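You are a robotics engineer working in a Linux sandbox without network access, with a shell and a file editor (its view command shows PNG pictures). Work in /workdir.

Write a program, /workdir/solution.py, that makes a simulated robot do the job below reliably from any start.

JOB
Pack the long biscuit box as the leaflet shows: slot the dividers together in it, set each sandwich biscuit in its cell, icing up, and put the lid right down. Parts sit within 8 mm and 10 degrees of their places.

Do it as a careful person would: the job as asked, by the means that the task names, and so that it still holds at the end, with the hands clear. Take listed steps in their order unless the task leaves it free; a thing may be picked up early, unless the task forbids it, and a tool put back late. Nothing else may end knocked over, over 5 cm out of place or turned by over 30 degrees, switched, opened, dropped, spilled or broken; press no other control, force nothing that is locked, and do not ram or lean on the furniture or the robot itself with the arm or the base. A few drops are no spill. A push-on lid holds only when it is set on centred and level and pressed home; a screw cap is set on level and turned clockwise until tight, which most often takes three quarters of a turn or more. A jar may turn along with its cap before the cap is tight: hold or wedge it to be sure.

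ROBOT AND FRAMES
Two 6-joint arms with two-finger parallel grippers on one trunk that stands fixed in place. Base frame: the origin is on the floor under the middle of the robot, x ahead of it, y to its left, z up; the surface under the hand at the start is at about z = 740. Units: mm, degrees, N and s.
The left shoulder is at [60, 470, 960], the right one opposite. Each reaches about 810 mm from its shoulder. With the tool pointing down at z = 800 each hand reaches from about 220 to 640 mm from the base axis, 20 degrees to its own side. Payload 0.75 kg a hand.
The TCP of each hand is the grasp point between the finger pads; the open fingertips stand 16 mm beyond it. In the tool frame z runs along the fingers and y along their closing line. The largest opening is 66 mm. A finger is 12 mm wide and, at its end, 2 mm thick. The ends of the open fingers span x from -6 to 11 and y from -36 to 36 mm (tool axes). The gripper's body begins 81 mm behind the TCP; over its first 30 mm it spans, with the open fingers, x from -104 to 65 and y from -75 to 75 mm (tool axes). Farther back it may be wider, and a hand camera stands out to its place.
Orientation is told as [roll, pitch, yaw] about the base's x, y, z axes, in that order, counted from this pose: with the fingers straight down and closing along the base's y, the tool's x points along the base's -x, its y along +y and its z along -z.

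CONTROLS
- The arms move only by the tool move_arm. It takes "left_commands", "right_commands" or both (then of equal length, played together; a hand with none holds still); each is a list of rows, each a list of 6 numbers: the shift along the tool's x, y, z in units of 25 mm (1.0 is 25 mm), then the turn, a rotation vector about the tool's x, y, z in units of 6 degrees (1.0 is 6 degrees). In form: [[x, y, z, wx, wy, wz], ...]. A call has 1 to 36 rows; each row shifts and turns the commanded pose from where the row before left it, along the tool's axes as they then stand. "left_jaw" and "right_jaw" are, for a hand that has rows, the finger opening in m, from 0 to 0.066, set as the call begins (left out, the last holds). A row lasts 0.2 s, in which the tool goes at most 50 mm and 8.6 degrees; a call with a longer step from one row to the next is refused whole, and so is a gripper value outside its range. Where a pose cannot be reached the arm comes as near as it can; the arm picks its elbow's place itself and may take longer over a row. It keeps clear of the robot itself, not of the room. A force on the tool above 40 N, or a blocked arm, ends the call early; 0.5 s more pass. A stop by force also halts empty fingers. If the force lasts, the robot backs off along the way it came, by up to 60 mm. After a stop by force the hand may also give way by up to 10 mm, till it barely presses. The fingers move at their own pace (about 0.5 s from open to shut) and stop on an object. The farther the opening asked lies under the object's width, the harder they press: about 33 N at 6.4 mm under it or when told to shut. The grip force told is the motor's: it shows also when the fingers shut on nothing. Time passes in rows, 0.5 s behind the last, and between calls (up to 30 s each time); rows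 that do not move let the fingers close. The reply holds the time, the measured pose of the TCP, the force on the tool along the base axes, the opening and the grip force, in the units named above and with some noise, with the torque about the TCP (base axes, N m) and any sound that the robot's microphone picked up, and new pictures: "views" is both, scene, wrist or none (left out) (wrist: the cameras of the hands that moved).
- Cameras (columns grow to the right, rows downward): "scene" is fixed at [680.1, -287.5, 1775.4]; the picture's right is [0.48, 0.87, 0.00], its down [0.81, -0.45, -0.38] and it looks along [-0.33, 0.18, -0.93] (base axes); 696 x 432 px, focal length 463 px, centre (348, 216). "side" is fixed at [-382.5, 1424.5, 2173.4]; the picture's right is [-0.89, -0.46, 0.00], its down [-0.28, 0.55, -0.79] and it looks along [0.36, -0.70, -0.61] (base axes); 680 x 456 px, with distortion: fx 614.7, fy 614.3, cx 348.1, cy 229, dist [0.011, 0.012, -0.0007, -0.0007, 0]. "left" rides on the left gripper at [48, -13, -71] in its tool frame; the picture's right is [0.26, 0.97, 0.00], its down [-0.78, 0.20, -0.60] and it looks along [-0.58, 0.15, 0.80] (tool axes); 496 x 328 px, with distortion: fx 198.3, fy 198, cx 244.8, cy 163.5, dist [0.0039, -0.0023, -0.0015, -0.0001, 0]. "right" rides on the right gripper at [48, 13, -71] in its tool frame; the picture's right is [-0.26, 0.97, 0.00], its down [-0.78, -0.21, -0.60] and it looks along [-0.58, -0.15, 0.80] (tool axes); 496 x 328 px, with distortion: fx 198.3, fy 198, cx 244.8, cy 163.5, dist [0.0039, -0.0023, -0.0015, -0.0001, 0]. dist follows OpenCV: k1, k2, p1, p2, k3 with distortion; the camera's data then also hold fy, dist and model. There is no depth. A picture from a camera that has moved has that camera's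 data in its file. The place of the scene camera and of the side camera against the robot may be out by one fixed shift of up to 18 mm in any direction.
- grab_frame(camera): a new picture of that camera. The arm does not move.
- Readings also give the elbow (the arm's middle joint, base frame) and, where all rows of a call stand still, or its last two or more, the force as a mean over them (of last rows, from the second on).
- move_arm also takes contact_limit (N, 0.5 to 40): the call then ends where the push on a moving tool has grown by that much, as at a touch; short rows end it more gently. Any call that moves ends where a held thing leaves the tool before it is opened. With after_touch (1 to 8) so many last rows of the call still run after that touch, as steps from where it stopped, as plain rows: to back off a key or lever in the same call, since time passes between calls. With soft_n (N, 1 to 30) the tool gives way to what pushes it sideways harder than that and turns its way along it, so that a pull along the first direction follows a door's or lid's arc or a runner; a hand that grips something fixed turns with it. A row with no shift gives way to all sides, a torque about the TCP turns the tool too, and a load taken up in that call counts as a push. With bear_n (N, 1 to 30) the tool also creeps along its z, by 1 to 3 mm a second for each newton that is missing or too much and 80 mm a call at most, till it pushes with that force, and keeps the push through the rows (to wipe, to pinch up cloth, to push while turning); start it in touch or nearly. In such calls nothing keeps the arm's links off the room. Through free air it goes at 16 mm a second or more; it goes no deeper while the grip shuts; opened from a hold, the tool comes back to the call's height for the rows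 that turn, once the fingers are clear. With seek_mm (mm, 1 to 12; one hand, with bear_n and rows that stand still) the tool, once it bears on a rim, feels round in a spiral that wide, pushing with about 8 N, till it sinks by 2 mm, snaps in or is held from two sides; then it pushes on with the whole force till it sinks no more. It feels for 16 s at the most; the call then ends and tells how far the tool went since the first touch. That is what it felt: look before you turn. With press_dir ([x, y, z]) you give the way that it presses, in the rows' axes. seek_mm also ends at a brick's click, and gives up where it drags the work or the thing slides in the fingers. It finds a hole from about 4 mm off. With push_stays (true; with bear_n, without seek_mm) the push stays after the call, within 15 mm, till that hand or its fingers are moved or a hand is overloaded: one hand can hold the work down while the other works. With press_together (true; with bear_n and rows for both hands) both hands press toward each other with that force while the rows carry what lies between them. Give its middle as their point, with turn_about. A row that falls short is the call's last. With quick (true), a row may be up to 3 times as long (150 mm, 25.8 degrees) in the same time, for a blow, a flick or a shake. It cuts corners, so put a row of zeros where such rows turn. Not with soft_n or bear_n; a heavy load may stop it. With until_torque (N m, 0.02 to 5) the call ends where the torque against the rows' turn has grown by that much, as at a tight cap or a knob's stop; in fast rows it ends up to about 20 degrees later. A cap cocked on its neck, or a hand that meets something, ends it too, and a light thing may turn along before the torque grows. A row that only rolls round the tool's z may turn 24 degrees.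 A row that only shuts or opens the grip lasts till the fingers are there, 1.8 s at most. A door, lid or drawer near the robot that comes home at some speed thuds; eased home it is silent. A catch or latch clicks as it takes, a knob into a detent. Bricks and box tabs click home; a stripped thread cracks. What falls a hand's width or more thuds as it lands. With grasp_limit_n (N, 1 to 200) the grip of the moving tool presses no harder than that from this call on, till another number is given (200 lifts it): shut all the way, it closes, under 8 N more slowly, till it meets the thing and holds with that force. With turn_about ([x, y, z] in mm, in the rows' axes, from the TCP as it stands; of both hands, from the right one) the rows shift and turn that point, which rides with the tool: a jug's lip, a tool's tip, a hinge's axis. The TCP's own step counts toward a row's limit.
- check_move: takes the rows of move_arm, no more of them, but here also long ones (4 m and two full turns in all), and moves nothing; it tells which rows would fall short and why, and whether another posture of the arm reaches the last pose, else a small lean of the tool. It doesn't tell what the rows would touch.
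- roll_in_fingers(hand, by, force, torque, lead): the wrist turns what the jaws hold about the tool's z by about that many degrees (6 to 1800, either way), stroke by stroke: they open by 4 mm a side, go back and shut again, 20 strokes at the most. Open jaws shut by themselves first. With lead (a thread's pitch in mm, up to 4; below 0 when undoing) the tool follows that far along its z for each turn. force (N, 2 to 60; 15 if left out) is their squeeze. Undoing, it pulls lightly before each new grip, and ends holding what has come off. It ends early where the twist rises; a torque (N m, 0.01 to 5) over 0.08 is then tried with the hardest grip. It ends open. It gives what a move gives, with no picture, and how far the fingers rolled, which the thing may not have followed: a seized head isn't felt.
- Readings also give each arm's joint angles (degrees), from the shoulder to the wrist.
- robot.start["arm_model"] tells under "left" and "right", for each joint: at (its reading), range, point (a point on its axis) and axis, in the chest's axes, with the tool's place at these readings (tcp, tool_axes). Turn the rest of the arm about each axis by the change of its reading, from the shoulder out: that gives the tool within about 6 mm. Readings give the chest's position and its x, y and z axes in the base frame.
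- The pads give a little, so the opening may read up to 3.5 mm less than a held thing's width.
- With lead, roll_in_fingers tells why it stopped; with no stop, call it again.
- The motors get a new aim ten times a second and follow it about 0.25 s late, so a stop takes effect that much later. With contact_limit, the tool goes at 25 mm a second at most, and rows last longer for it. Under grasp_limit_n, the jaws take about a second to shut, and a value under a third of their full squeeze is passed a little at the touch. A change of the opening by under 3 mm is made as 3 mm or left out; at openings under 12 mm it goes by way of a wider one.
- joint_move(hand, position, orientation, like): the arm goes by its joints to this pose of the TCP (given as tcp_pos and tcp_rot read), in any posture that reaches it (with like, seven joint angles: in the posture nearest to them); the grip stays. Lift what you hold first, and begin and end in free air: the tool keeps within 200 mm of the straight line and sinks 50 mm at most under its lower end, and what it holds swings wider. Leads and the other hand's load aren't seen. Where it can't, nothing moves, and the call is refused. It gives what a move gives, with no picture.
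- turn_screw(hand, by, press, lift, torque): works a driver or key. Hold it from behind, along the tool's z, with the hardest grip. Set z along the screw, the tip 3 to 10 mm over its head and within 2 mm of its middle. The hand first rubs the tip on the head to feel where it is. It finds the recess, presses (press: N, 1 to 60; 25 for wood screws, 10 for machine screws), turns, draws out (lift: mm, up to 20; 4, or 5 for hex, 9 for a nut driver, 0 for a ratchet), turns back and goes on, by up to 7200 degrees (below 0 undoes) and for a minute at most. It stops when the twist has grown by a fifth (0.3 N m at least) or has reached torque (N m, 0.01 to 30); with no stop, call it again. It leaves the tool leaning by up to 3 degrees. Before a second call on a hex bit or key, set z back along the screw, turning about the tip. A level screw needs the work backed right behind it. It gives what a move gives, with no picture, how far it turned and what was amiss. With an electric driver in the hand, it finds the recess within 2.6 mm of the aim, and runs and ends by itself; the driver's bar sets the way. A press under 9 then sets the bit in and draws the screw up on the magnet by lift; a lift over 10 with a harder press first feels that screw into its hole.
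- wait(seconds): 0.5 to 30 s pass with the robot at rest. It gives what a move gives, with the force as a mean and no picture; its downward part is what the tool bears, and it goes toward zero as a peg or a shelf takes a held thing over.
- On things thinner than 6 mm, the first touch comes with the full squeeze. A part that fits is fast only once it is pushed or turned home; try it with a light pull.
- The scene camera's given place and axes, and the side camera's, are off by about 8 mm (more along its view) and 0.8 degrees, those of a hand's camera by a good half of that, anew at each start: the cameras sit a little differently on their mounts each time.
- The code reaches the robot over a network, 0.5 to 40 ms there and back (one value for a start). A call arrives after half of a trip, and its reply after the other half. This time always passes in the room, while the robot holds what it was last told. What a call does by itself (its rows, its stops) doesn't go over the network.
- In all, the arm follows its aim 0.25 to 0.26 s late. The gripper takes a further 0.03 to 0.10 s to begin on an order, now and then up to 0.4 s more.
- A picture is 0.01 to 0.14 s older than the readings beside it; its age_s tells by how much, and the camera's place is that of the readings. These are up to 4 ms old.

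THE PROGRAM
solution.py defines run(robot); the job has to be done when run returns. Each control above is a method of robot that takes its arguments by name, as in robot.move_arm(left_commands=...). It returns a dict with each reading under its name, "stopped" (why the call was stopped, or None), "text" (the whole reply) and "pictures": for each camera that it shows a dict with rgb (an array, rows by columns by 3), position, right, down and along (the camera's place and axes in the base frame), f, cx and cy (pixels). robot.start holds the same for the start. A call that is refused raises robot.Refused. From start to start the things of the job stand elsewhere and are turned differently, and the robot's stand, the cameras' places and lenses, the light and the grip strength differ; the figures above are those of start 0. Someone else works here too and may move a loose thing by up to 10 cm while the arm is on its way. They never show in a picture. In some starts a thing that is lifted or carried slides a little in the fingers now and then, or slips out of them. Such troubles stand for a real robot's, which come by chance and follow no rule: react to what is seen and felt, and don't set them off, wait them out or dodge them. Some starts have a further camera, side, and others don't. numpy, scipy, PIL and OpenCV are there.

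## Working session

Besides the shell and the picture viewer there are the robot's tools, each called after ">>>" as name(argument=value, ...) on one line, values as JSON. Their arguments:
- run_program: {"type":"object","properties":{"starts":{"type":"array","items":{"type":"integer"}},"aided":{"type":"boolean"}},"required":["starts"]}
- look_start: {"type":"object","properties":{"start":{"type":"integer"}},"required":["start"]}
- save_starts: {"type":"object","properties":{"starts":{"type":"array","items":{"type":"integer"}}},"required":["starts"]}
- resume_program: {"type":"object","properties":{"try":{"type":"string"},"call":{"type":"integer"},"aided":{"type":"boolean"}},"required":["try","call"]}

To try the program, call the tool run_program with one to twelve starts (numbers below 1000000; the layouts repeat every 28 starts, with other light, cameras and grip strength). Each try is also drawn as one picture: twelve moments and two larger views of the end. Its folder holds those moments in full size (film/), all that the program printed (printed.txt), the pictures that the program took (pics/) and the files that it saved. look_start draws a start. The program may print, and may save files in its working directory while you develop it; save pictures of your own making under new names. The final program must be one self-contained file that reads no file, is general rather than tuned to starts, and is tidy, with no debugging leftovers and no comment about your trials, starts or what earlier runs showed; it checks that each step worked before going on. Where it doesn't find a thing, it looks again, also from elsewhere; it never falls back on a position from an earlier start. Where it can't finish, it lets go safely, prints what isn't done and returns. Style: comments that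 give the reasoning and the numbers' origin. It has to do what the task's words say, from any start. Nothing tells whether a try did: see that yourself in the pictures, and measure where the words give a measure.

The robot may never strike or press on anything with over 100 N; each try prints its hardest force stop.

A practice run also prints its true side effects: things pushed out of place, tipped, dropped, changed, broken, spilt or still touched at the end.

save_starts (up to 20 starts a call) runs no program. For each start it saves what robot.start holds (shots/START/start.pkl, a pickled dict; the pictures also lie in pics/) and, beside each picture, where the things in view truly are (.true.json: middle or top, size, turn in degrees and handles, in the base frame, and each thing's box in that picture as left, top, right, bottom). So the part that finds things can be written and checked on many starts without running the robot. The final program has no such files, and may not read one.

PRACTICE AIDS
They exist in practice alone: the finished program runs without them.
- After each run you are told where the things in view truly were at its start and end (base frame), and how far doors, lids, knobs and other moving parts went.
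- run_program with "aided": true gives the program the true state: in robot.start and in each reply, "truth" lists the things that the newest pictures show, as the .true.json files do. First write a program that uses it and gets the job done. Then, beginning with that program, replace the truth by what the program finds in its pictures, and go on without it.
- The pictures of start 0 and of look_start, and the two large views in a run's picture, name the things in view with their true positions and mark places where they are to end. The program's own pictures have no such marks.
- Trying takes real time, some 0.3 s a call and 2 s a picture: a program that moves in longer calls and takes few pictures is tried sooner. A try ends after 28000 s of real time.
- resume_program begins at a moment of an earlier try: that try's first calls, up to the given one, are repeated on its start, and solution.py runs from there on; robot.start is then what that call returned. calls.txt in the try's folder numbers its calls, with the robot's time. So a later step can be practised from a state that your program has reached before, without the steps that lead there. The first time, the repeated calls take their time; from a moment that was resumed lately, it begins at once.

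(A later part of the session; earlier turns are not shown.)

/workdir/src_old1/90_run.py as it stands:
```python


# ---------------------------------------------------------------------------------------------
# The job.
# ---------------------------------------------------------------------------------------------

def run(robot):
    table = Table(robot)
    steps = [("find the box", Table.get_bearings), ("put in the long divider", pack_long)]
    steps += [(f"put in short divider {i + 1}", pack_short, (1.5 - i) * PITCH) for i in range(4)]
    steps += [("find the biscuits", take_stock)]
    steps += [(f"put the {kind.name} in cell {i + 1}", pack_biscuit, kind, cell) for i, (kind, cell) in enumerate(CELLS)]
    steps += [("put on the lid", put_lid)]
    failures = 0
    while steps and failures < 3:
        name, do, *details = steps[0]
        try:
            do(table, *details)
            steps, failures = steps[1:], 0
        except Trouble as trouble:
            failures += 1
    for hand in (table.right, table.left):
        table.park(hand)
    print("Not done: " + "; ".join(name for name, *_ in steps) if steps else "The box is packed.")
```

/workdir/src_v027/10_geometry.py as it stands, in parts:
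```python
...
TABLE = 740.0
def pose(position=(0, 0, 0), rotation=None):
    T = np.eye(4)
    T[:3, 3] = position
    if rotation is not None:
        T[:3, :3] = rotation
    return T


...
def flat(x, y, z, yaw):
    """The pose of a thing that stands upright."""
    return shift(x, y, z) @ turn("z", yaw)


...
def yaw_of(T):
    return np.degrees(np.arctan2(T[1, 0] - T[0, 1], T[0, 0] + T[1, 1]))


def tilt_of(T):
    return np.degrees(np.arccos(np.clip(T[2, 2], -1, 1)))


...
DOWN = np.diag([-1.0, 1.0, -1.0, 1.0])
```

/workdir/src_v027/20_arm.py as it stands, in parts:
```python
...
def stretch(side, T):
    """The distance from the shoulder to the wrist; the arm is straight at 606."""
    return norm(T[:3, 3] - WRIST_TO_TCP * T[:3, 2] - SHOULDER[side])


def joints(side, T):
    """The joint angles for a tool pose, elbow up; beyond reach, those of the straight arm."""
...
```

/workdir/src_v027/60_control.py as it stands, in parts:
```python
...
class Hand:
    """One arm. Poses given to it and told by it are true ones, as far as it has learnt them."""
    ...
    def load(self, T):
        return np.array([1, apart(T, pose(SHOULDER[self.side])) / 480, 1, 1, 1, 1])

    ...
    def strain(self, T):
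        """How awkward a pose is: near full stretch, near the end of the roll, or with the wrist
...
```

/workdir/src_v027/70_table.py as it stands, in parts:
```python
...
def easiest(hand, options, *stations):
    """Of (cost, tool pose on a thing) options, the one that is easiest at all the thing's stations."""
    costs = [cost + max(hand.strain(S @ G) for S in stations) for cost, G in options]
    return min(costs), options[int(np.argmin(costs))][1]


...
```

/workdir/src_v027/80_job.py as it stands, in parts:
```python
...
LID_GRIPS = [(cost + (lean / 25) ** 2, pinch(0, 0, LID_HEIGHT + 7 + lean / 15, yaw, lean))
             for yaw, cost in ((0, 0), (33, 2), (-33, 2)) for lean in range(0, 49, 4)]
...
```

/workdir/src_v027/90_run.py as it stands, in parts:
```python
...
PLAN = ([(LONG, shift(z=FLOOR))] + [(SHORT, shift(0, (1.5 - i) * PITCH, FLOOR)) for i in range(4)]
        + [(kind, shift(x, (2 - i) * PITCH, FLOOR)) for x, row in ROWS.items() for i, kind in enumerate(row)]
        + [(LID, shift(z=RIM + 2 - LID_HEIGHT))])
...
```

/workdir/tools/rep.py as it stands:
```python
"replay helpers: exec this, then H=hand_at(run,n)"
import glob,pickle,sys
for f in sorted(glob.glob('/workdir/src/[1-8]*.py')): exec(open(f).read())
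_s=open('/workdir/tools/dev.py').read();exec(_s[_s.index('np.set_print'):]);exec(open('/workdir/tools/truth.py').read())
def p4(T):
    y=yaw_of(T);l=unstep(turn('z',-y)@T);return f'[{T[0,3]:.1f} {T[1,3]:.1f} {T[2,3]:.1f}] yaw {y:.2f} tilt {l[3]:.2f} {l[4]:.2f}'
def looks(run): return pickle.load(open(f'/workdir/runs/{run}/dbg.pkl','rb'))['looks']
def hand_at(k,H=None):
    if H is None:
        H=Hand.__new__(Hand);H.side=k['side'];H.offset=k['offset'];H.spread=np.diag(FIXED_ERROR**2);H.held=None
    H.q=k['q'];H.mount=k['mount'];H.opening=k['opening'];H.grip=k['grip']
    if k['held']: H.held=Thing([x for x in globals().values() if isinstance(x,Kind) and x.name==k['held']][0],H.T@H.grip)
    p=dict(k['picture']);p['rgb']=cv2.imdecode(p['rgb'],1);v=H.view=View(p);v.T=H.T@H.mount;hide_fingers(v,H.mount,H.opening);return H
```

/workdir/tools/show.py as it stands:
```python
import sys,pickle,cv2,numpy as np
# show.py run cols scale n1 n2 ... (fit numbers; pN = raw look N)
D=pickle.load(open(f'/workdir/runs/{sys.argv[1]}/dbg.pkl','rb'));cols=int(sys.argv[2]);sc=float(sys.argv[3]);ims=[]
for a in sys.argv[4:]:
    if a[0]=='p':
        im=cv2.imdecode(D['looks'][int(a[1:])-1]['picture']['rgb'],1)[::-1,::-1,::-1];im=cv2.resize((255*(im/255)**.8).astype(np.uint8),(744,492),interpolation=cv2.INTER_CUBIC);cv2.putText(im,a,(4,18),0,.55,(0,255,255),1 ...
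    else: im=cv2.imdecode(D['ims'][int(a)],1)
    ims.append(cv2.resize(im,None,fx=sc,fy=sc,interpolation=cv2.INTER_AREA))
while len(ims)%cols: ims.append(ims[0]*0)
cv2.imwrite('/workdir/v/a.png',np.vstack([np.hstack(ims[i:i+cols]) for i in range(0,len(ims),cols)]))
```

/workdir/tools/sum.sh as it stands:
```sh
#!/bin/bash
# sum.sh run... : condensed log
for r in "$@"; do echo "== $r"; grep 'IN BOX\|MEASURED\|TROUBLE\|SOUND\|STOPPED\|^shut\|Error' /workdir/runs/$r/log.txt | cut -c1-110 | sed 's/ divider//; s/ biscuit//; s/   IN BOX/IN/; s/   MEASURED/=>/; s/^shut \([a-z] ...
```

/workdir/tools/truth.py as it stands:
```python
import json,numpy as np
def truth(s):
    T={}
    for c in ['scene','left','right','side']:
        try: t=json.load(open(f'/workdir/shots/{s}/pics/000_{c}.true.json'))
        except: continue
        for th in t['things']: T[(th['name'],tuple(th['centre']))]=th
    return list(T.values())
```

```bash
cd /workdir; tools/sum.sh 027_start28 027_start37 027_start29 027_start47 | grep -v '^shut\|^IN \(heart\|flower\|round\)\|=> short' 
```

```text
== 027_start28
IN long [4.0 -12.2 47.6] -1.27 -0.75 -0.02
IN long [-0.9 0.1 28.5] -0.01 -4.13 -0.14
IN long [-0.3 -0.1 21.1] 0.11 -3.05 -0.43
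=> long [0.1 0.2 0.2] 0.16 -0.04 -0.16
IN short [0.7 77.9 44.6] 23.02 -0.17 0.25
IN short [-0.4 78.1 27.1] 0.03 0.07 -0.27
IN short [-0.4 24.3 45.1] 22.61 -0.13 0.58
IN short [-0.4 26.3 25.3] 0.13 -0.09 0.34
IN short [-0.8 -27.5 47.1] 22.71 0.12 1.17
IN short [0.1 -25.5 26.8] 0.17 -0.36 0.27
IN short [-0.5 -79.5 48.7] 22.74 -0.09 0.38
IN short [0.6 -75.1 27.2] -0.16 0.20 -0.49
=> heart [-0.1 0.1 0.0] 0.74 0.27 0.15
=> flower [1.1 -2.0 2.0] 0.63 -0.47 -1.84
=> round [-0.0 -0.8 0.4] 0.08 -0.15 -0.43
=> heart [-0.5 -1.0 -0.3] 1.78 1.23 0.12
TROUBLE the flower isn't where it was
=> flower [-0.6 -1.6 -0.6] 0.11 -0.97 1.03
=> flower [-1.3 -0.4 -0.5] -0.38 -0.87 0.51
=> heart [-3.6 -0.1 -0.3] 2.44 0.18 -0.42
=> round [-1.0 -0.4 -0.3] 0.51 -0.45 -0.30
=> flower [0.7 0.1 0.7] 0.24 -0.19 0.30
=> heart [0.5 -0.9 0.7] 0.60 0.34 0.49
=> long [0.8 -0.2 0.2] -0.04 -0.03 0.09
=> heart [-3.7 0.9 -0.2] 1.56 0.10 -0.05
=> heart [0.1 0.3 -0.2] -1.05 -0.17 -0.05
=> heart [0.6 -0.6 0.3] 0.56 -0.01 0.20
=> round [0.1 0.3 -0.2] -0.07 -0.04 0.01
=> flower [1.1 0.4 0.0] 0.53 -0.51 -0.05
=> flower [3.0 -2.1 0.7] 0.77 0.10 0.36
=> flower [-1.0 0.3 -0.9] -0.52 0.29 0.88
=> round [-0.9 0.3 -1.0] -0.04 -0.39 -0.01
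=> heart [1.0 0.6 -0.1] 0.35 -0.08 0.03
=> flower [-0.3 -1.1 -0.1] 0.56 0.01 -0.77
IN lid [-8.0 -5.6 44.8] 0.18 0.33 0.44
IN lid [-3.4 -5.3 44.1] -0.20 2.08 -3.96
IN lid [2.4 2.2 18.3] 0.11 -0.07 0.05
=> lid [2.4 0.9 0.5] 0.22 0.10 -0.13
== 027_start37
IN long [3.6 -11.0 46.3] -1.73 -0.57 -0.15
IN long [-1.2 -0.1 28.5] -0.10 -4.44 0.04
IN long [-1.3 -0.3 19.8] -0.09 -2.83 0.07
=> long [-0.3 0.1 0.3] 0.05 -0.17 0.40
IN short [-3.7 74.2 46.8] 22.93 0.03 0.87
IN short [0.9 78.3 23.7] -0.09 -0.60 -0.32
IN short [-3.1 23.7 46.4] 22.75 -0.02 0.42
IN short [-0.2 26.9 27.2] 0.27 -0.08 0.06
IN short [1.2 -28.3 49.1] 22.49 0.20 0.17
IN short [-0.2 -24.9 25.8] -0.09 -0.14 -0.00
IN short [-1.8 -80.2 48.8] 22.26 0.27 0.56
IN short [-0.7 -76.0 27.0] -0.10 0.04 0.10
=> heart [0.1 2.1 0.6] -0.33 -0.45 0.04
=> flower [-0.7 0.6 -0.3] 0.28 -1.39 -0.08
=> round [-0.2 -0.3 0.4] 0.82 0.02 -0.01
=> heart [0.3 -0.2 0.4] 0.75 -0.13 0.02
=> flower [-0.8 -0.8 1.3] 0.18 -0.15 0.18
=> flower [0.0 -0.2 -0.0] 0.92 -0.30 0.19
=> heart [1.2 -2.2 1.3] 0.08 -0.63 -1.17
=> round [1.3 -0.5 0.4] -1.48 -0.49 0.45
TROUBLE the flower isn't where it was
=> flower [-0.6 -1.0 1.0] 0.84 -0.08 0.20
=> heart [-2.3 0.0 0.3] 0.56 -0.05 0.08
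=> long [-0.3 -0.2 0.2] 0.15 -0.24 0.21
=> heart [-1.9 -0.0 -1.0] -0.86 0.23 0.11
=> heart [2.0 3.4 1.1] -0.31 -0.63 0.55
=> heart [2.8 -3.6 -0.5] -0.48 0.02 0.56
=> heart [0.1 -0.7 0.1] 2.08 0.04 -0.04
=> flower [-0.7 0.6 -0.4] 0.71 -0.53 0.02
=> flower [-0.6 0.0 0.1] 0.01 -0.24 -0.29
=> flower [0.3 -0.2 0.1] 0.66 -0.10 0.17
=> round [-0.1 -0.4 -0.4] 0.41 0.31 0.49
=> round [1.2 -0.9 0.0] -0.76 0.18 0.30
=> flower [-0.5 -0.9 0.6] 0.76 0.08 -0.17
TROUBLE the fingers don't get down to the lid
IN lid [-4.7 -8.0 48.7] -0.65 0.18 0.11
IN lid [-3.7 -7.5 44.0] -0.46 1.81 -3.49
IN lid [0.1 1.8 18.6] -0.16 -0.04 0.50
=> lid [0.1 1.5 1.0] -0.13 -0.08 0.26
== 027_start29
IN long [0.6 -12.7 43.8] -0.63 -1.02 0.83
IN long [3.5 -8.3 50.9] -1.69 0.48 0.20
IN long [-1.9 -0.3 28.3] -0.23 -4.40 0.19
IN long [-1.0 -0.2 20.3] 0.04 -3.22 0.04
=> long [0.0 0.2 0.4] 0.20 -0.26 0.20
IN short [-2.9 74.6 43.4] 23.11 0.50 0.44
IN short [0.4 80.7 23.2] -0.27 -1.01 -0.02
IN short [-1.3 21.4 45.2] 22.31 0.08 0.16
IN short [0.0 26.1 26.9] 0.27 -0.10 -0.05
IN short [0.3 -29.1 45.4] 22.55 0.51 0.36
IN short [-0.4 -24.6 27.2] 0.14 0.07 -0.20
IN short [0.1 -25.5 28.9] -0.22 0.15 -0.59
IN short [-0.3 -26.0 26.9] -0.34 0.20 -0.50
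IN short [-1.1 -79.5 47.4] 22.50 0.56 -0.26
IN short [-0.7 -76.2 27.7] 0.06 0.39 0.08
=> heart [-1.3 0.9 0.3] -1.26 0.32 -0.34
=> flower [0.1 0.8 0.9] -0.47 -0.11 -0.18
=> round [1.8 -0.6 -1.3] -0.27 -1.34 -0.61
=> heart [1.9 -0.8 0.9] 1.68 -0.00 -0.23
=> flower [-3.3 0.6 0.0] 1.27 0.01 0.40
=> flower [0.1 -0.4 0.0] -0.44 -0.87 0.35
=> heart [-0.6 -1.1 0.4] 2.73 0.43 0.22
=> round [-0.2 2.0 0.1] 0.02 -0.22 0.06
=> flower [0.6 -0.2 0.3] 0.06 -0.65 -0.20
=> heart [-0.2 0.5 0.3] -0.06 -0.07 0.17
=> long [-0.2 0.4 0.2] -0.01 0.16 0.15
=> heart [0.1 0.7 -0.7] -0.34 -0.04 0.30
=> heart [-0.4 -1.3 -0.2] 1.60 0.03 -0.09
=> heart [-1.1 0.2 -0.2] -0.53 0.00 -0.16
=> heart [2.9 -1.7 0.9] 1.68 0.31 0.60
=> flower [0.0 -0.4 -0.3] 0.26 0.54 0.39
=> flower [0.4 0.4 0.2] -0.09 -0.15 -0.20
=> flower [-3.0 0.3 -0.9] 0.59 -0.15 -0.27
=> flower [0.2 0.4 0.3] -0.45 0.04 -0.15
=> round [-0.3 2.2 -0.3] 0.10 -0.19 0.08
=> round [0.2 0.1 -0.1] -0.18 0.13 0.54
IN lid [-6.9 -4.1 48.0] -1.10 0.08 0.09
IN lid [-4.1 -4.8 44.6] 0.49 1.27 -3.77
IN lid [1.2 -2.1 18.5] 0.15 0.12 0.46
=> lid [1.0 -1.9 0.9] 0.11 0.10 0.40
== 027_start47
IN long [5.3 -11.5 50.0] -0.92 -0.29 -0.29
IN long [-2.1 0.2 27.2] 0.22 -4.63 -0.00
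IN long [-1.3 0.4 21.5] 0.17 -2.26 0.14
=> long [0.4 -0.4 0.4] -0.52 -0.20 0.05
IN short [0.1 76.9 46.7] 22.67 0.45 0.59
IN short [0.4 79.0 25.3] -0.11 -0.22 0.54
IN short [-0.1 80.9 27.5] 0.63 0.70 -0.48
IN short [-1.2 25.8 48.3] 22.47 0.03 -0.05
IN short [0.3 27.0 27.0] 0.01 0.00 -0.06
IN short [-1.5 -27.3 49.0] 21.96 0.27 0.01
IN short [-0.1 -24.9 26.6] -0.33 0.46 -0.45
IN short [-4.2 -77.7 48.2] 22.21 0.07 0.32
IN short [-0.6 -76.3 27.3] -0.67 0.33 -0.48
=> heart [0.7 1.2 0.7] -3.34 -0.47 0.18
=> flower [0.4 -0.6 0.9] 0.40 -0.39 -0.51
=> round [-0.2 0.3 0.2] -1.64 -0.39 -0.24
=> heart [3.9 -2.9 -0.3] 1.76 0.60 0.52
=> flower [-1.3 0.2 1.9] 1.83 0.01 -1.09
=> flower [-2.0 0.6 -1.5] -0.85 -0.68 0.36
=> heart [0.5 -2.3 0.2] -0.78 -0.06 -0.06
=> round [2.4 -1.0 0.5] 9.35 -0.10 0.14
=> flower [-0.8 0.9 0.1] 0.63 0.34 -0.39
=> heart [-1.2 -0.2 -0.1] 0.15 0.20 0.21
=> long [-0.3 0.1 0.0] 0.02 0.22 0.08
=> heart [3.5 -1.6 0.8] 2.26 0.25 0.66
=> flower [0.6 0.1 1.1] 0.80 0.49 -0.75
=> round [2.2 -0.8 0.9] 1.52 0.12 0.24
=> heart [-0.4 -2.1 -0.2] -1.28 0.29 -0.02
=> flower [-1.7 -1.0 0.3] 0.97 -0.15 -0.50
=> flower [-2.4 0.1 -0.4] 0.18 0.71 0.41
=> round [0.0 1.1 0.0] -0.70 -0.40 -0.65
=> heart [0.7 0.7 0.3] -2.10 -0.04 0.29
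=> flower [-1.3 1.2 -0.1] 1.11 -0.38 -0.06
=> heart [-1.3 -0.1 -0.9] -0.01 0.16 0.23
IN lid [-3.3 -3.2 47.2] -0.24 0.31 -0.30
IN lid [-3.6 -5.4 44.1] -0.23 1.39 -3.80
IN lid [1.9 0.4 18.2] 0.45 0.16 0.51
=> lid [2.0 0.7 0.5] 0.34 0.09 0.32
```

```bash
cd /workdir && grep -- '-> round\|IN BOX round\|MEASURED round' runs/027_start37/log.txt | cut -c1-90; echo; grep -- '-> round\|IN BOX round\|MEASURED round' runs/027_start47/log.txt | cut -c1-90; sed -n 876,935p runs/027_start37/log.txt | cut -c1-140;  python3 tools/show.py 027_start37 2 0.9 p76 p77 p89 p90 && echo ok
```

```text
      -> round biscuit [631.9 188.7 744.0] yaw 14.45 tilt 0.00 0.00 off [ 0.85 -0.41  0.33
      -> round biscuit [641.3 123.4 744.0] yaw 13.72 tilt 0.00 0.00 off [ 0.85 -0.42  0.33
      -> round biscuit [638.1 193.8 744.0] yaw 35.30 tilt 0.00 0.00 off [ 0.84 -0.42  0.37
      -> round biscuit [636.5 193.9 744.0] yaw 39.03 tilt 0.00 0.00 off [ 0.85 -0.38  0.37
      -> round biscuit [319.9 -23.2 740.0] yaw -3.36 tilt 0.00 0.00 off [ 0.88 -0.01 -0.11
   IN BOX round biscuit [24.5 0.2 49.7] yaw 0.01 tilt -2.21 1.26
   MEASURED round biscuit [-0.2 -0.3 0.4] yaw 0.82 tilt 0.02 -0.01
      -> round biscuit [647.7 130.0 744.0] yaw 32.52 tilt 0.00 0.00 off [ 0.83 -0.34  0.37
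      -> round biscuit [649.9 131.5 744.0] yaw 36.60 tilt 0.00 0.00 off [ 0.84 -0.42  0.31
      -> round biscuit [317.9 -20.0 740.0] yaw 30.51 tilt 0.00 0.00 off [ 0.87  0.01 -0.11
   IN BOX round biscuit [-24.5 -0.2 49.9] yaw -0.20 tilt -0.88 0.75
   MEASURED round biscuit [1.3 -0.5 0.4] yaw -1.48 tilt -0.49 0.45
   MEASURED round biscuit [-0.1 -0.4 -0.4] yaw 0.41 tilt 0.31 0.49
   MEASURED round biscuit [1.2 -0.9 0.0] yaw -0.76 tilt 0.18 0.30

      -> round biscuit [471.2 175.1 744.0] yaw 14.30 tilt 0.00 0.00 off [-0.18 -0.13  0.21
      -> round biscuit [481.2 110.2 744.0] yaw 4.06 tilt 0.00 0.00 off [-0.18 -0.3   0.09 
      -> round biscuit [481.0 110.6 744.0] yaw 5.00 tilt 0.00 0.00 off [-0.18 -0.25  0.15 
   IN BOX round biscuit [27.3 2.0 46.4] yaw 0.90 tilt -0.74 -0.64
   MEASURED round biscuit [-0.2 0.3 0.2] yaw -1.64 tilt -0.39 -0.24
      -> round biscuit [474.7 179.6 744.0] yaw 21.49 tilt 0.00 0.00 off [-0.2  -0.19  0.19
   IN BOX round biscuit [-26.6 -0.5 45.2] yaw 0.19 tilt 0.58 1.79
   MEASURED round biscuit [2.4 -1.0 0.5] yaw 9.35 tilt -0.10 0.14
   MEASURED round biscuit [2.2 -0.8 0.9] yaw 1.52 tilt 0.12 0.24
   MEASURED round biscuit [0.0 1.1 0.0] yaw -0.70 tilt -0.40 -0.65
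look 88 right t=948.0 open 65.6 [531.0 -150.9 917.6] yaw 20.03 tilt 0.23 -15.39
   fit 292 locate lid m452 s0.83 pic 88 
      -> lid [639.3 -109.2 740.0] yaw 0.99 tilt 0.00 0.00 off [ 0.87 -0.12 -0.15 -2.82  1.69  1.59]
      mv r by [ 113.28   41.11 -119.14] err [1.45 0.2  1.29] str 561 sag [-0.12 -1.73  0.01 -0.62 -0.16  0.32]
look 89 right t=951.6 open 65.6 [645.4 -108.5 800.3] yaw 1.32 tilt 0.03 -44.10
   fit 293 locate lid m296 s0.89 pic 89 
      -> lid [641.3 -109.9 740.0] yaw 0.81 tilt 0.00 0.00 off [ 0.88  0.07 -0.09 -2.87  1.37  1.68]
      mv r by [  0.64  -1.72 -15.33] err [1.16 0.14 1.63] str 563 sag [-0.12 -1.73  0.07 -0.51 -0.17  0.13]
      mv r by [-1.16 -0.14 -1.63] err [1.57 0.4  2.43] str 563 sag [-0.12 -1.71  0.11 -0.39 -0.13  0.  ]
      mv r by [-1.57 -0.4  -2.43] err [0.76 2.51 3.36] str 563 sag [-0.12 -1.65  0.16 -0.5  -0.04  0.01]
      mv r by [-0.76 -2.51 -3.36] err [ 0.29 -0.35  0.95] str 563 sag [-0.12 -1.65  0.21 -0.51 -0.12  0.07]
      mv r by [ -0.29   0.35 -16.95] err [1.63 1.69 5.58] str 563 sag [-0.12 -1.65  0.21 -0.51 -0.12  0.07]
TROUBLE the fingers don't get down to the lid
      mv r by [ 0.    0.   16.07] err [ 0.69 -1.27  3.86] str 564 sag [-0.12 -1.65  0.21 -0.51 -0.12  0.07]
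      mv r by [-3.35  1.51  4.89] err [-3.39  0.93 -2.22] str 572 sag [-0.21 -1.62  0.1  -0.38 -0.2  -0.1 ]
look 90 right t=965.9 open 65.6 [641.6 -107.5 796.6] yaw 34.09 tilt -0.44 -31.49
   fit 294 locate lid m296 s0.98 pic 90 
      -> lid [640.5 -108.1 740.0] yaw 1.08 tilt 0.00 0.00 off [ 0.87 -0.05 -0.13 -2.86  1.55  1.66]
      mv r by [  2.34   1.03 -15.14] err [0.62 1.31 2.74] str 572 sag [-0.26 -1.56  0.08 -0.26 -0.11 -0.19]
      mv r by [-0.62 -1.31 -2.74] err [-2.23  0.52 -1.98] str 572 sag [-0.29 -1.54 -0.04 -0.29 -0.1  -0.17]
      mv r by [ 2.23 -0.52  1.98] err [-1.92 -0.28 -1.88] str 572 sag [-0.31 -1.51 -0.18 -0.31 -0.08 -0.11]
      mv r by [1.92 0.28 1.88] err [-0.13  0.9   2.15] str 572 sag [-0.32 -1.46 -0.16 -0.36 -0.12 -0.05]
      mv r by [  0.13  -0.9  -18.15] err [-0.14  1.33  1.56] str 572 sag [-0.32 -1.46 -0.16 -0.36 -0.12 -0.05]
shut right 53.6 22.8 [643.5 -105.4 766.1] yaw 34.26 tilt 0.00 -32.20
      mv r by [ 0.    0.   47.87] err [-0.84 -1.23 -1.41] str 573 sag [-0.32 -1.46 -0.16 -0.36 -0.12 -0.05]
      mv r by [-171.6   -14.58    0.96] err [ 0.5  -0.67 -1.88] str 513 sag [-0.29 -1.51 -0.18 -0.36 -0.06 -0.11]
look 91 right t=984.6 open 53.6 [472.3 -121.9 812.5] yaw -29.47 tilt 0.01 -32.18
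   fit 295 <genexpr> lid m171 s0.80 pic 91 [0.65 0.4  0.59 0.24 0.29 0.34]
   fit 296 <genexpr> lid m171 s0.80 pic 91 [0.6  0.49 0.65 0.25 0.28 0.33]
      mv r by [ -1.26   0.24 -11.77] err [1.12 0.07 0.97] str 510 sag [-0.29 -1.51 -0.18 -0.36 -0.06 -0.11]
      mv r by [-2.88  0.26 26.61] err [ 0.14 -0.54 -1.95] str 544 sag [-0.29 -1.63 -0.06 -0.29 -0.17 -0.06]
look 92 right t=991.2 open 65.6 [469.0 -121.5 825.9] yaw -62.37 tilt -0.33 -0.29
   fit 297 locate lid m390 s0.95 pic 92 
      -> lid [462.7 -130.1 774.2] yaw -63.01 tilt 0.00 0.00 off [ 0.88 -0.07 -0.15 -3.11  1.65  1.49]
      mv r by [-4.96 -9.82  1.79] err [ 0.59  2.23 -0.7 ] str 534 sag [-0.33 -1.76  0.14 -0.31 -0.23 -0.05]
look 93 right t=993.2 open 65.6 [464.2 -129.8 826.8] yaw -62.96 tilt 0.04 0.05
   fit 298 locate lid m328 s0.98 pic 93 
      -> lid [462.6 -130.1 774.2] yaw -63.07 tilt 0.00 0.00 off [ 0.88 -0.05 -0.14 -3.13  1.63  1.49]
      mv r by [ -0.69  -1.7  -14.8 ] err [-0.84 -0.   -0.82] str 531 sag [-0.35 -1.7  -0.04 -0.32 -0.06 -0.02]
      mv r by [  0.84   0.   -15.18] err [-2.03 -0.89 -1.21] str 529 sag [-0.35 -1.7  -0.04 -0.32 -0.06 -0.02]
      mv r by [2.03 0.89 1.21] err [-1.2  -0.62 -1.97] str 529 sag [-0.36 -1.74 -0.08 -0.31 -0.07 -0.05]
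shut right 44.8 22.8 [462.5 -132.7 793.4] yaw -63.12 tilt -0.20 -0.19
      mv r by [ 0.    0.   17.12] err [-1.33 -1.09 -0.61] str 531 sag [-0.36 -1.74 -0.08 -0.31 -0.07 -0.05]
      mv r by [ 2.81  9.75 -2.26] err [ 0.86 -2.45 -0.18] str 536 sag [-0.28 -1.73 -0.11 -0.32 -0.11 -0.1 ]
look 94 right t=1007.0 open 44.8 [465.4 -126.1 807.8] yaw -8.08 tilt -0.03 0.04
   fit 299 <genexpr> lid m160 s1.00 pic 94 [ 0.56 -0.29 -1.85 -0.28  0.18 -0.11]
   fit 300 <genexpr> lid m160 s1.00 pic 94 [ 0.57 -0.37 -1.85 -0.3   0.18 -0.12]
   fit 301 locate box m163 s0.84 pic 94 
      -> box [469.1 -119.0 739.8] yaw -7.28 tilt 0.00 0.00 off [ 0.88 -0.09 -0.16 -3.27  1.54  1.5 ]
   IN BOX lid [-4.7 -8.0 48.7] yaw -0.65 tilt 0.18 0.11
      mv r by [-1.57  2.49 -4.18] err [ 1.02 -2.73 -0.26] str 521 sag [-0.16 -1.65 -0.27 -0.38  0.02 -0.05]
look 95 right t=1010.9 open 44.8 [465.0 -126.6 803.4] yaw -7.77 tilt 1.57 -4.00
   fit 302 <genexpr> lid m198 s0.99 pic 95 [-0.32  0.48 -0.15  0.08  0.4   0.18]
   fit 303 <genexpr> lid m198 s0.99 pic 95 [-0.33  0.62 -0.15  0.11  0.41  0.18]
   fit 304 locate box m154 s0.96 pic 95 
      -> box [469.4 -118.6 739.8] yaw -7.33 tilt 0.00 0.00 off [ 0.88 -0.07 -0.16 -3.28  1.45  1.5 ]
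   IN BOX lid [-3.7 -7.5 44.0] yaw -0.46 tilt 1.81 -3.49
      mv r by [-1.28  2.54 -7.58] err [ 1.01 -1.19  0.05] str 519 sag [-0.16 -1.65 -0.27 -0.38  0.02 -0.05]
      mv r by [ 7.38  7.67 -0.05] err [-1.73 -1.69 -2.34] str 529 sag [-0.16 -1.65 -0.27 -0.38  0.02 -0.05]
      mv r by [ 2.2   1.38 -7.71] err [-1.86  0.14 -0.39] str 544 sag [-0.16 -1.65 -0.27 -0.38  0.02 -0.05]
ok
```

View /workdir/v/a.png

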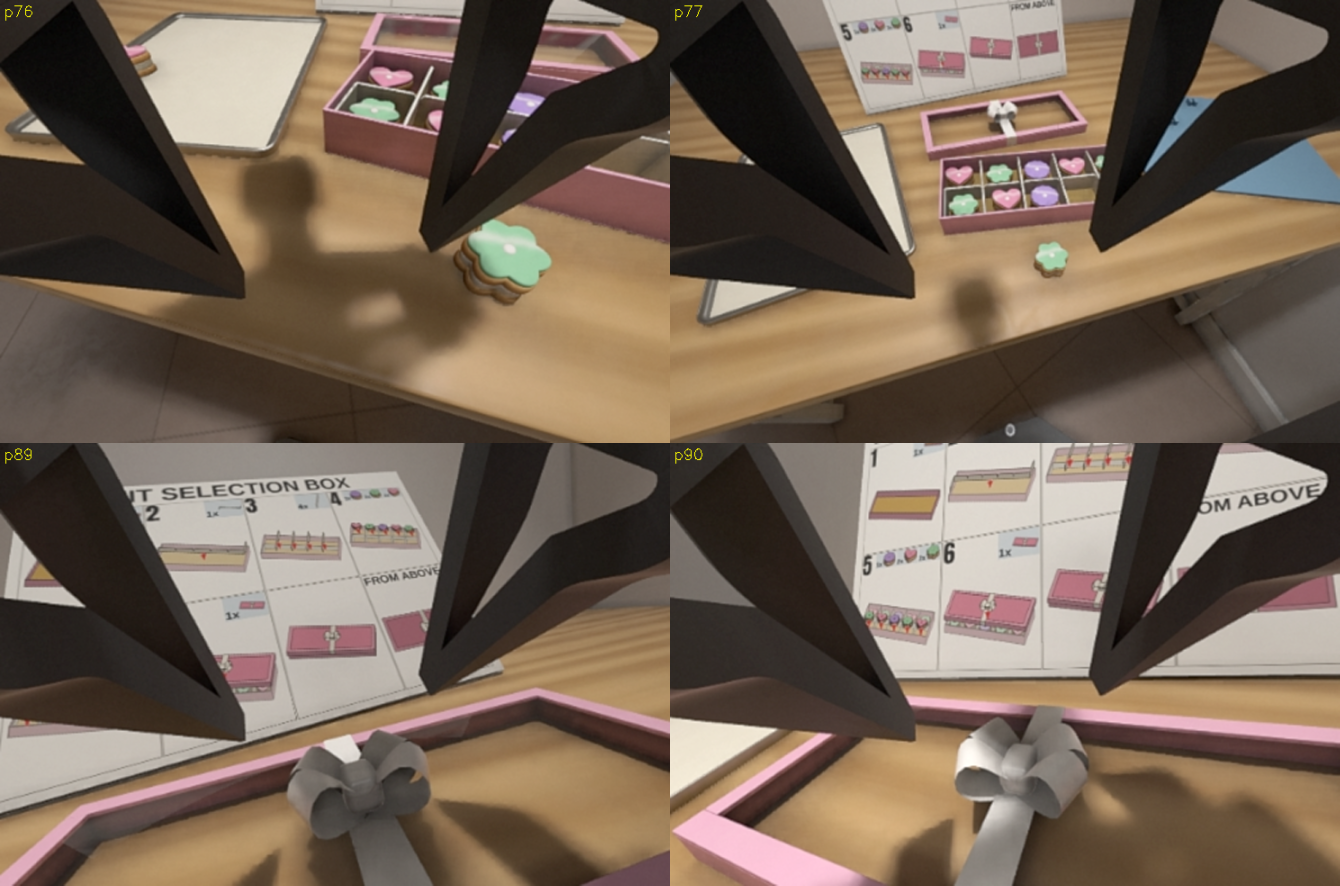

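```bash
cd /workdir && cat > tools/t28.py <<'E'
exec(open('/workdir/tools/rep.py').read())
exec(open('/workdir/src/90_run.py').read())
import json
lids=json.load(open('/workdir/tools/lids.json'))
def mk(side): H=Hand.__new__(Hand);H.side=side;return H
R,L=mk('right'),mk('left')
lid=flat(615.8,-1.3,740,-2.84)
for H in (R,L):
  for c,G in LID_GRIPS:
    T=lid@G
    if stretch(H.side,T)<612: print(H.side,round(yaw_of(T@DOWN)),round(tilt_of(T@DOWN)),round(stretch(H.side,T)),joints(H.side,T).round(),H.strain(T))
for s in range(28):
    b=[t for t in truth(s) if t['name']=='long biscuit box'][0];B=flat(*b['centre'][:2],TABLE,b['yaw']+90);l=lids[str(s)];lid=flat(l[0],l[1],TABLE,l[2])
    seat=PLAN[-1][1]
    o=[]
    for H in (R,L):
        c,g=easiest(H,LID_GRIPS,lid,B@seat);c2,g2=easiest(H,LID_GRIPS,lid)
        o.append('%s direct %.1f (%.0f,%.0f) lift %.1f (%.0f,%.0f)'%(H.side,c,yaw_of(g@DOWN),tilt_of(g@DOWN),c2,yaw_of(g2@DOWN),tilt_of(g2@DOWN)))
    print(s,l[:2],'gap %.0f'%(l[0]-B[0,3]),o)
E
python3 tools/t28.py; sed -n 700,726p runs/027_start37/log.txt | cut -c1-130
```

```text
right 30 36 605 [42. 77. 18. -9. 50. 16.] inf
right 30 40 594 [ 42.  70.  34. -13.  37.  20.] inf
right 30 44 583 [ 43.  67.  43. -18.  28.  25.] inf
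right 30 48 574 [ 43.  65.  49. -27.  21.  34.] inf
left -36 36 605 [-41.  77.  18.   4.  49.  -7.] inf
left -36 40 593 [-41.  70.  35.   6.  36.  -9.] inf
left -36 44 583 [-41.  67.  43.   9.  27. -12.] inf
left -36 48 573 [-42.  65.  49.  13.  19. -16.] inf
0 [563.0, -124.0] gap 194 ['right direct 1.0 (0,20) lift 1.0 (0,20)', 'left direct inf (0,0) lift inf (0,0)']
1 [596.0, 2.0] gap 186 ['right direct inf (0,0) lift inf (0,0)', 'left direct 8.1 (-33,48) lift 8.1 (-33,48)']
2 [557.0, -54.0] gap 192 ['right direct 2.6 (0,32) lift 2.6 (0,32)', 'left direct inf (0,0) lift inf (0,0)']
3 [546.0, -104.0] gap 154 ['right direct 0.9 (0,20) lift 0.8 (0,20)', 'left direct inf (0,0) lift inf (0,0)']
4 [585.0, -54.0] gap 140 ['right direct 4.4 (33,28) lift 3.9 (33,32)', 'left direct inf (0,0) lift inf (0,0)']
5 [637.0, -153.0] gap 168 ['right direct 2.3 (0,32) lift 2.3 (0,32)', 'left direct inf (0,0) lift inf (0,0)']
6 [537.0, -136.0] gap 172 ['right direct 0.4 (0,12) lift 0.3 (0,12)', 'left direct inf (0,0) lift inf (0,0)']
7 [547.0, -163.0] gap 168 ['right direct 0.2 (0,8) lift 0.2 (0,8)', 'left direct inf (0,0) lift inf (0,0)']
8 [518.0, -50.0] gap 146 ['right direct 1.4 (0,24) lift 1.4 (0,24)', 'left direct 5.3 (-33,40) lift 5.3 (-33,40)']
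9 [645.0, -109.0] gap 172 ['right direct 6.8 (33,36) lift 4.6 (33,36)', 'left direct inf (0,0) lift inf (0,0)']
10 [561.0, -116.0] gap 186 ['right direct 1.0 (0,20) lift 0.9 (0,20)', 'left direct inf (0,0) lift inf (0,0)']
11 [636.0, -158.0] gap 144 ['right direct 2.2 (0,32) lift 2.2 (0,32)', 'left direct inf (0,0) lift inf (0,0)']
12 [571.0, -144.0] gap 190 ['right direct 0.8 (0,16) lift 0.7 (0,20)', 'left direct inf (0,0) lift inf (0,0)']
13 [477.0, -157.0] gap 106 ['right direct 0.0 (0,0) lift 0.0 (0,0)', 'left direct inf (0,0) lift inf (0,0)']
14 [526.0, -10.0] gap 152 ['right direct 3.0 (0,36) lift 3.0 (0,36)', 'left direct 4.3 (-33,32) lift 4.3 (-33,32)']
15 [521.0, -160.0] gap 162 ['right direct 0.0 (0,4) lift 0.0 (0,4)', 'left direct inf (0,0) lift inf (0,0)']
16 [597.0, -154.0] gap 168 ['right direct 1.2 (0,20) lift 1.1 (0,24)', 'left direct inf (0,0) lift inf (0,0)']
17 [614.0, 2.0] gap 184 ['right direct inf (0,0) lift inf (0,0)', 'left direct inf (0,0) lift inf (0,0)']
18 [572.0, -22.0] gap 134 ['right direct 4.6 (33,32) lift 4.4 (33,36)', 'left direct 8.8 (-33,48) lift 7.8 (-33,48)']
19 [482.0, -119.0] gap 150 ['right direct 0.1 (0,4) lift 0.1 (0,4)', 'left direct inf (0,0) lift inf (0,0)']
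20 [537.0, -106.0] gap 146 ['right direct 0.6 (0,16) lift 0.6 (0,16)', 'left direct inf (0,0) lift inf (0,0)']
21 [612.0, -71.0] gap 172 ['right direct 4.5 (0,44) lift 4.1 (0,44)', 'left direct inf (0,0) lift inf (0,0)']
22 [510.0, -62.0] gap 150 ['right direct 1.0 (0,20) lift 1.0 (0,20)', 'left direct 6.7 (-33,44) lift 5.9 (-33,44)']
23 [596.0, -178.0] gap 170 ['right direct 0.8 (0,16) lift 0.7 (0,20)', 'left direct inf (0,0) lift inf (0,0)']
24 [602.0, -44.0] gap 174 ['right direct 8.6 (33,36) lift 4.7 (33,36)', 'left direct inf (0,0) lift inf (0,0)']
25 [545.0, -129.0] gap 188 ['right direct 0.5 (0,12) lift 0.5 (0,16)', 'left direct inf (0,0) lift inf (0,0)']
26 [591.0, -106.0] gap 180 ['right direct 2.0 (0,28) lift 2.0 (0,28)', 'left direct inf (0,0) lift inf (0,0)']
27 [515.0, -113.0] gap 154 ['right direct 0.3 (0,8) lift 0.3 (0,12)', 'left direct inf (0,0) lift inf (0,0)']
      mv l by [ 277.86 -304.93 -153.02] err [-0.49 -1.   -2.02] str 554 sag [ 0.14 -1.35 -0.45 -0.12 -0.12  0.12]
look 74 left t=797.5 open 66.0 [578.4 112.6 787.5] yaw -22.64 tilt 0.04 -20.64
   fit 218 locate flower m63 s0.88 pic 74 
      -> flower [578.0 120.9 744.0] yaw 8.51 tilt 0.00 0.00 off [ 0.85 -0.33  0.41 -3.55  2.03  1.33]
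      mv l by [  3.91   6.46 -12.59] err [ 0.97 -1.37  0.28] str 552 sag [ 0.16 -1.41 -0.33 -0.13 -0.12  0.15]
      mv l by [-0.97  1.37 -0.28] err [-1.13  0.9  -1.02] str 552 sag [ 0.16 -1.41 -0.37 -0.15 -0.18  0.14]
      mv l by [ 1.13 -0.9   1.02] err [ 0.89 -0.45  2.38] str 552 sag [ 0.16 -1.3  -0.48 -0.2  -0.03  0.16]
      mv l by [-0.89  0.45 -2.38] err [-0.58 -0.02  0.5 ] str 552 sag [ 0.16 -1.27 -0.5  -0.14 -0.05  0.15]
      mv l by [  0.58   0.02 -16.5 ] err [-0.04 -0.37  0.75] str 551 sag [ 0.16 -1.27 -0.5  -0.14 -0.05  0.15]
shut left 30.4 4.2 [582.0 119.9 756.8] yaw -21.45 tilt 0.12 -21.22
      mv l by [ 0.    0.   45.08] err [0.25 0.26 2.25] str 554 sag [ 0.16 -1.27 -0.5  -0.14 -0.05  0.15]
      mv l by [-259.61 -141.69   -2.33] err [ 1.51  0.03 -0.82] str 495 sag [ 0.14 -1.4  -0.29 -0.16 -0.27  0.13]
look 75 left t=817.8 open 30.4 [324.4 -23.1 802.0] yaw -29.96 tilt 0.23 -21.17
   fit 219 <genexpr> flower m52 s0.87 pic 75 [-0.74 -0.4   1.24  0.18  0.2  -0.19]
   fit 220 <genexpr> flower m58 s0.95 pic 75 [-2.16 -0.12  3.29  0.27 -1.26  0.07]
      mv l by [ -2.54   2.51 -47.19] err [-1.18  1.64 -1.11] str 491 sag [ 0.14 -1.4  -0.29 -0.16 -0.27  0.13]
      mv l by [ 0.    0.   35.04] err [-1.   -0.27  1.47] str 492 sag [ 0.14 -1.4  -0.29 -0.16 -0.27  0.13]
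      mv l by [-19.6  440.24 151.43] err [-3.09 -0.49 -0.68] str 316 sag [ 0.23 -1.22 -0.48 -0.18 -0.23  0.21]
      mv r by [   1.51  420.6  -155.3 ] err [ 0.15 -0.16  0.68] str 523 sag [-0.05 -1.32 -0.5  -0.27  0.05  0.09]
look 76 right t=832.6 open 66.0 [322.5 -18.7 785.0] yaw 29.65 tilt -0.03 -0.34
   fit 221 locate flower m0 s0.00 pic 76 
TROUBLE the flower isn't where it was
      mv r by [-47.22  -1.3  150.63] err [ 1.19 -0.76  0.15] str 535 sag [-0.   -1.33 -0.48 -0.27  0.01  0.03]
look 77 right t=835.4 open 66.0 [276.8 -20.5 936.1] yaw -0.45 tilt 0.06 -0.07
   fit 222 locate flower m72 s1.00 pic 77 
      -> flower [362.3 -92.5 740.9] yaw -5.22 tilt 0.00 0.00 off [ 0.87 -0.16 -0.21 -3.19  1.48  1.53]
      mv r by [  86.66  -71.66 -151.73] err [-1.39  0.48 -0.59] str 487 sag [-0.06 -1.29 -0.58 -0.25  0.12  0.01]
```

```bash
cd /workdir && python3 -c "
import pickle
s=pickle.load(open('shots/17/start.pkl','rb'));m=s['arm_model']['right']
print(type(m)); 
for k,v in (m.items() if isinstance(m,dict) else enumerate(m)): print(k,v)
print(s['right_joint angles'])
exec(open('tools/rep.py').read())
R=pose(s['right_tcp_pos'],Rotation.from_euler('xyz',s['right_tcp_rot'],degrees=True).as_matrix())@DOWN;print(joints('right',R))
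"; cat tools/ed.py; sed -n 772,800p runs/027_start29/log.txt | cut -c1-130
```

```text
<class 'dict'>
at [56.64, 38.6, 0.0, 46.47, 0.15, 96.32, 56.11]
range [[-175.0, 175.0], [-104.0, 70.0], [0.0, 0.0], [2.0, 178.0], [-175.0, 175.0], [-105.0, 126.0], [-175.0, 175.0]]
point [[60.0, -470.0, -48.1], [60.0, -470.0, 0.0], [60.0, -470.0, 0.0], [188.5, -274.8, 197.3], [298.1, -108.4, 214.5], [352.9, -25.1, 223.0], [351.2, -27.1, 118.3]]
axis [[0.0, 0.0, 1.0], [-0.8352, 0.5499, 0.0], [0.0, 0.0, 0.0], [-0.8352, 0.5499, 0.0], [0.5478, 0.8322, 0.0858], [-0.8354, 0.5497, 0.0026], [-0.0156, -0.019, -0.9997]]
slides [False, False, False, False, False, False, False]
tcp [349.8, -28.9, 23.4]
tool_axes [[-0.9999, -0.0087, 0.015], [-0.009, 0.9998, -0.0188], [-0.0148, -0.019, -0.9997]]
[56.6, 38.6, 0.0, 46.5, 0.2, 96.3, 56.1]
[56.64 38.64 46.41  0.14 96.37 56.15]
def sub(f,a,b):
    f='/workdir/src/'+f+'.py' if '/' not in f else f
    s=open(f).read();assert s.count(a)==1,(f,s.count(a),a);open(f,'w').write(s.replace(a,b))
   MEASURED round biscuit [0.2 0.1 -0.1] yaw -0.18 tilt 0.13 0.54
      mv r by [ 97.07 -11.62  -4.55] err [-2.25  0.48 -3.39] str 549 sag [ 0.01 -1.14 -0.78 -0.17 -0.13  0.13]
look 79 right t=717.3 open 66.0 [454.1 -34.7 905.6] yaw 15.44 tilt -0.39 -19.51
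   fit 288 locate lid m430 s0.84 pic 79 
      -> lid [595.0 -0.5 740.0] yaw 0.68 tilt 0.00 0.00 off [ 0.08  0.02 -0.17  0.22  1.42 -1.51]
      mv r by [ 145.08   36.81 -106.91] err [-0.96  1.51  0.84] str 556 sag [-0.04 -1.15 -0.66 -0.28 -0.3   0.28]
look 80 right t=721.1 open 66.0 [598.2 3.3 800.5] yaw 34.49 tilt -0.78 -47.95
   fit 289 locate lid m297 s0.83 pic 80 
      -> lid [596.2 3.1 740.0] yaw 0.61 tilt 0.00 0.00 off [ 0.08  0.09 -0.16 -0.01  1.23 -1.41]
      mv r by [  1.41   1.85 -16.88] err [0.51 0.   1.18] str 560 sag [-0.03 -1.14 -0.6  -0.46 -0.37  0.44]
      mv r by [ -0.51  -0.   -17.18] err [ 0.83 -0.01  2.51] str 561 sag [-0.03 -1.14 -0.6  -0.46 -0.37  0.44]
shut right 53.7 25.0 [601.3 6.6 770.7] yaw 33.49 tilt 0.04 -48.79
      mv r by [ 0.    0.   46.72] err [ 2.2  -0.22  4.28] str 559 sag [-0.03 -1.14 -0.6  -0.46 -0.37  0.44]
      mv r by [-188.5   -12.62   -5.99] err [1.14 2.05 1.45] str 507 sag [ 0.01 -1.07 -0.67 -0.32 -0.13  0.22]
look 81 right t=732.9 open 53.7 [416.3 -6.2 817.6] yaw -2.13 tilt 0.66 -48.20
   fit 290 <genexpr> lid m224 s0.79 pic 81 [ 3.02  0.93  1.28  0.1   0.45 -0.16]
   fit 291 <genexpr> lid m230 s0.80 pic 81 [ 2.73  1.56  1.7   0.14  0.48 -0.16]
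      mv r by [ -0.23  -0.98 -12.28] err [-0.68  1.98  3.63] str 505 sag [ 0.01 -1.07 -0.67 -0.32 -0.13  0.22]
      mv r by [ -95.39 -434.78  132.37] err [ 0.76 -1.52  0.87] str 329 sag [ 0.03 -1.07 -0.61 -0.22 -0.16  0.25]
      mv l by [ 115.45 -426.75 -111.88] err [ 0.72  1.8  -3.76] str 543 sag [ 0.16 -1.   -0.88 -0.02  0.34  0.36]
look 82 left t=743.6 open 66.0 [414.0 -6.1 826.0] yaw -34.52 tilt 0.32 -15.63
   fit 292 locate lid m224 s0.91 pic 82 
      -> lid [406.0 -25.3 774.5] yaw -32.68 tilt 0.00 0.00 off [ 0.38 -0.14  0.01 -0.78  1.1   0.83]
      mv l by [ -6.72 -21.9    4.15] err [ 1.58  1.24 -1.43] str 557 sag [ 0.11 -1.11 -0.73 -0.05  0.2   0.34]
look 83 left t=745.6 open 66.0 [409.9 -26.3 828.7] yaw -32.57 tilt 0.17 -15.71
   fit 293 locate lid m263 s0.98 pic 83 
      -> lid [405.8 -25.5 774.5] yaw -32.63 tilt 0.00 0.00 off [ 0.38 -0.1   0.01 -0.81  0.94  0.81]
      mv l by [ -2.19  -0.51 -14.59] err [ 0.3  -0.09 -0.4 ] str 555 sag [ 0.12 -1.17 -0.63 -0.09  0.12  0.39]
      mv l by [ -0.3    0.09 -15.6 ] err [ 0.58 -0.72  1.11] str 554 sag [ 0.12 -1.17 -0.63 -0.09  0.12  0.39]
```

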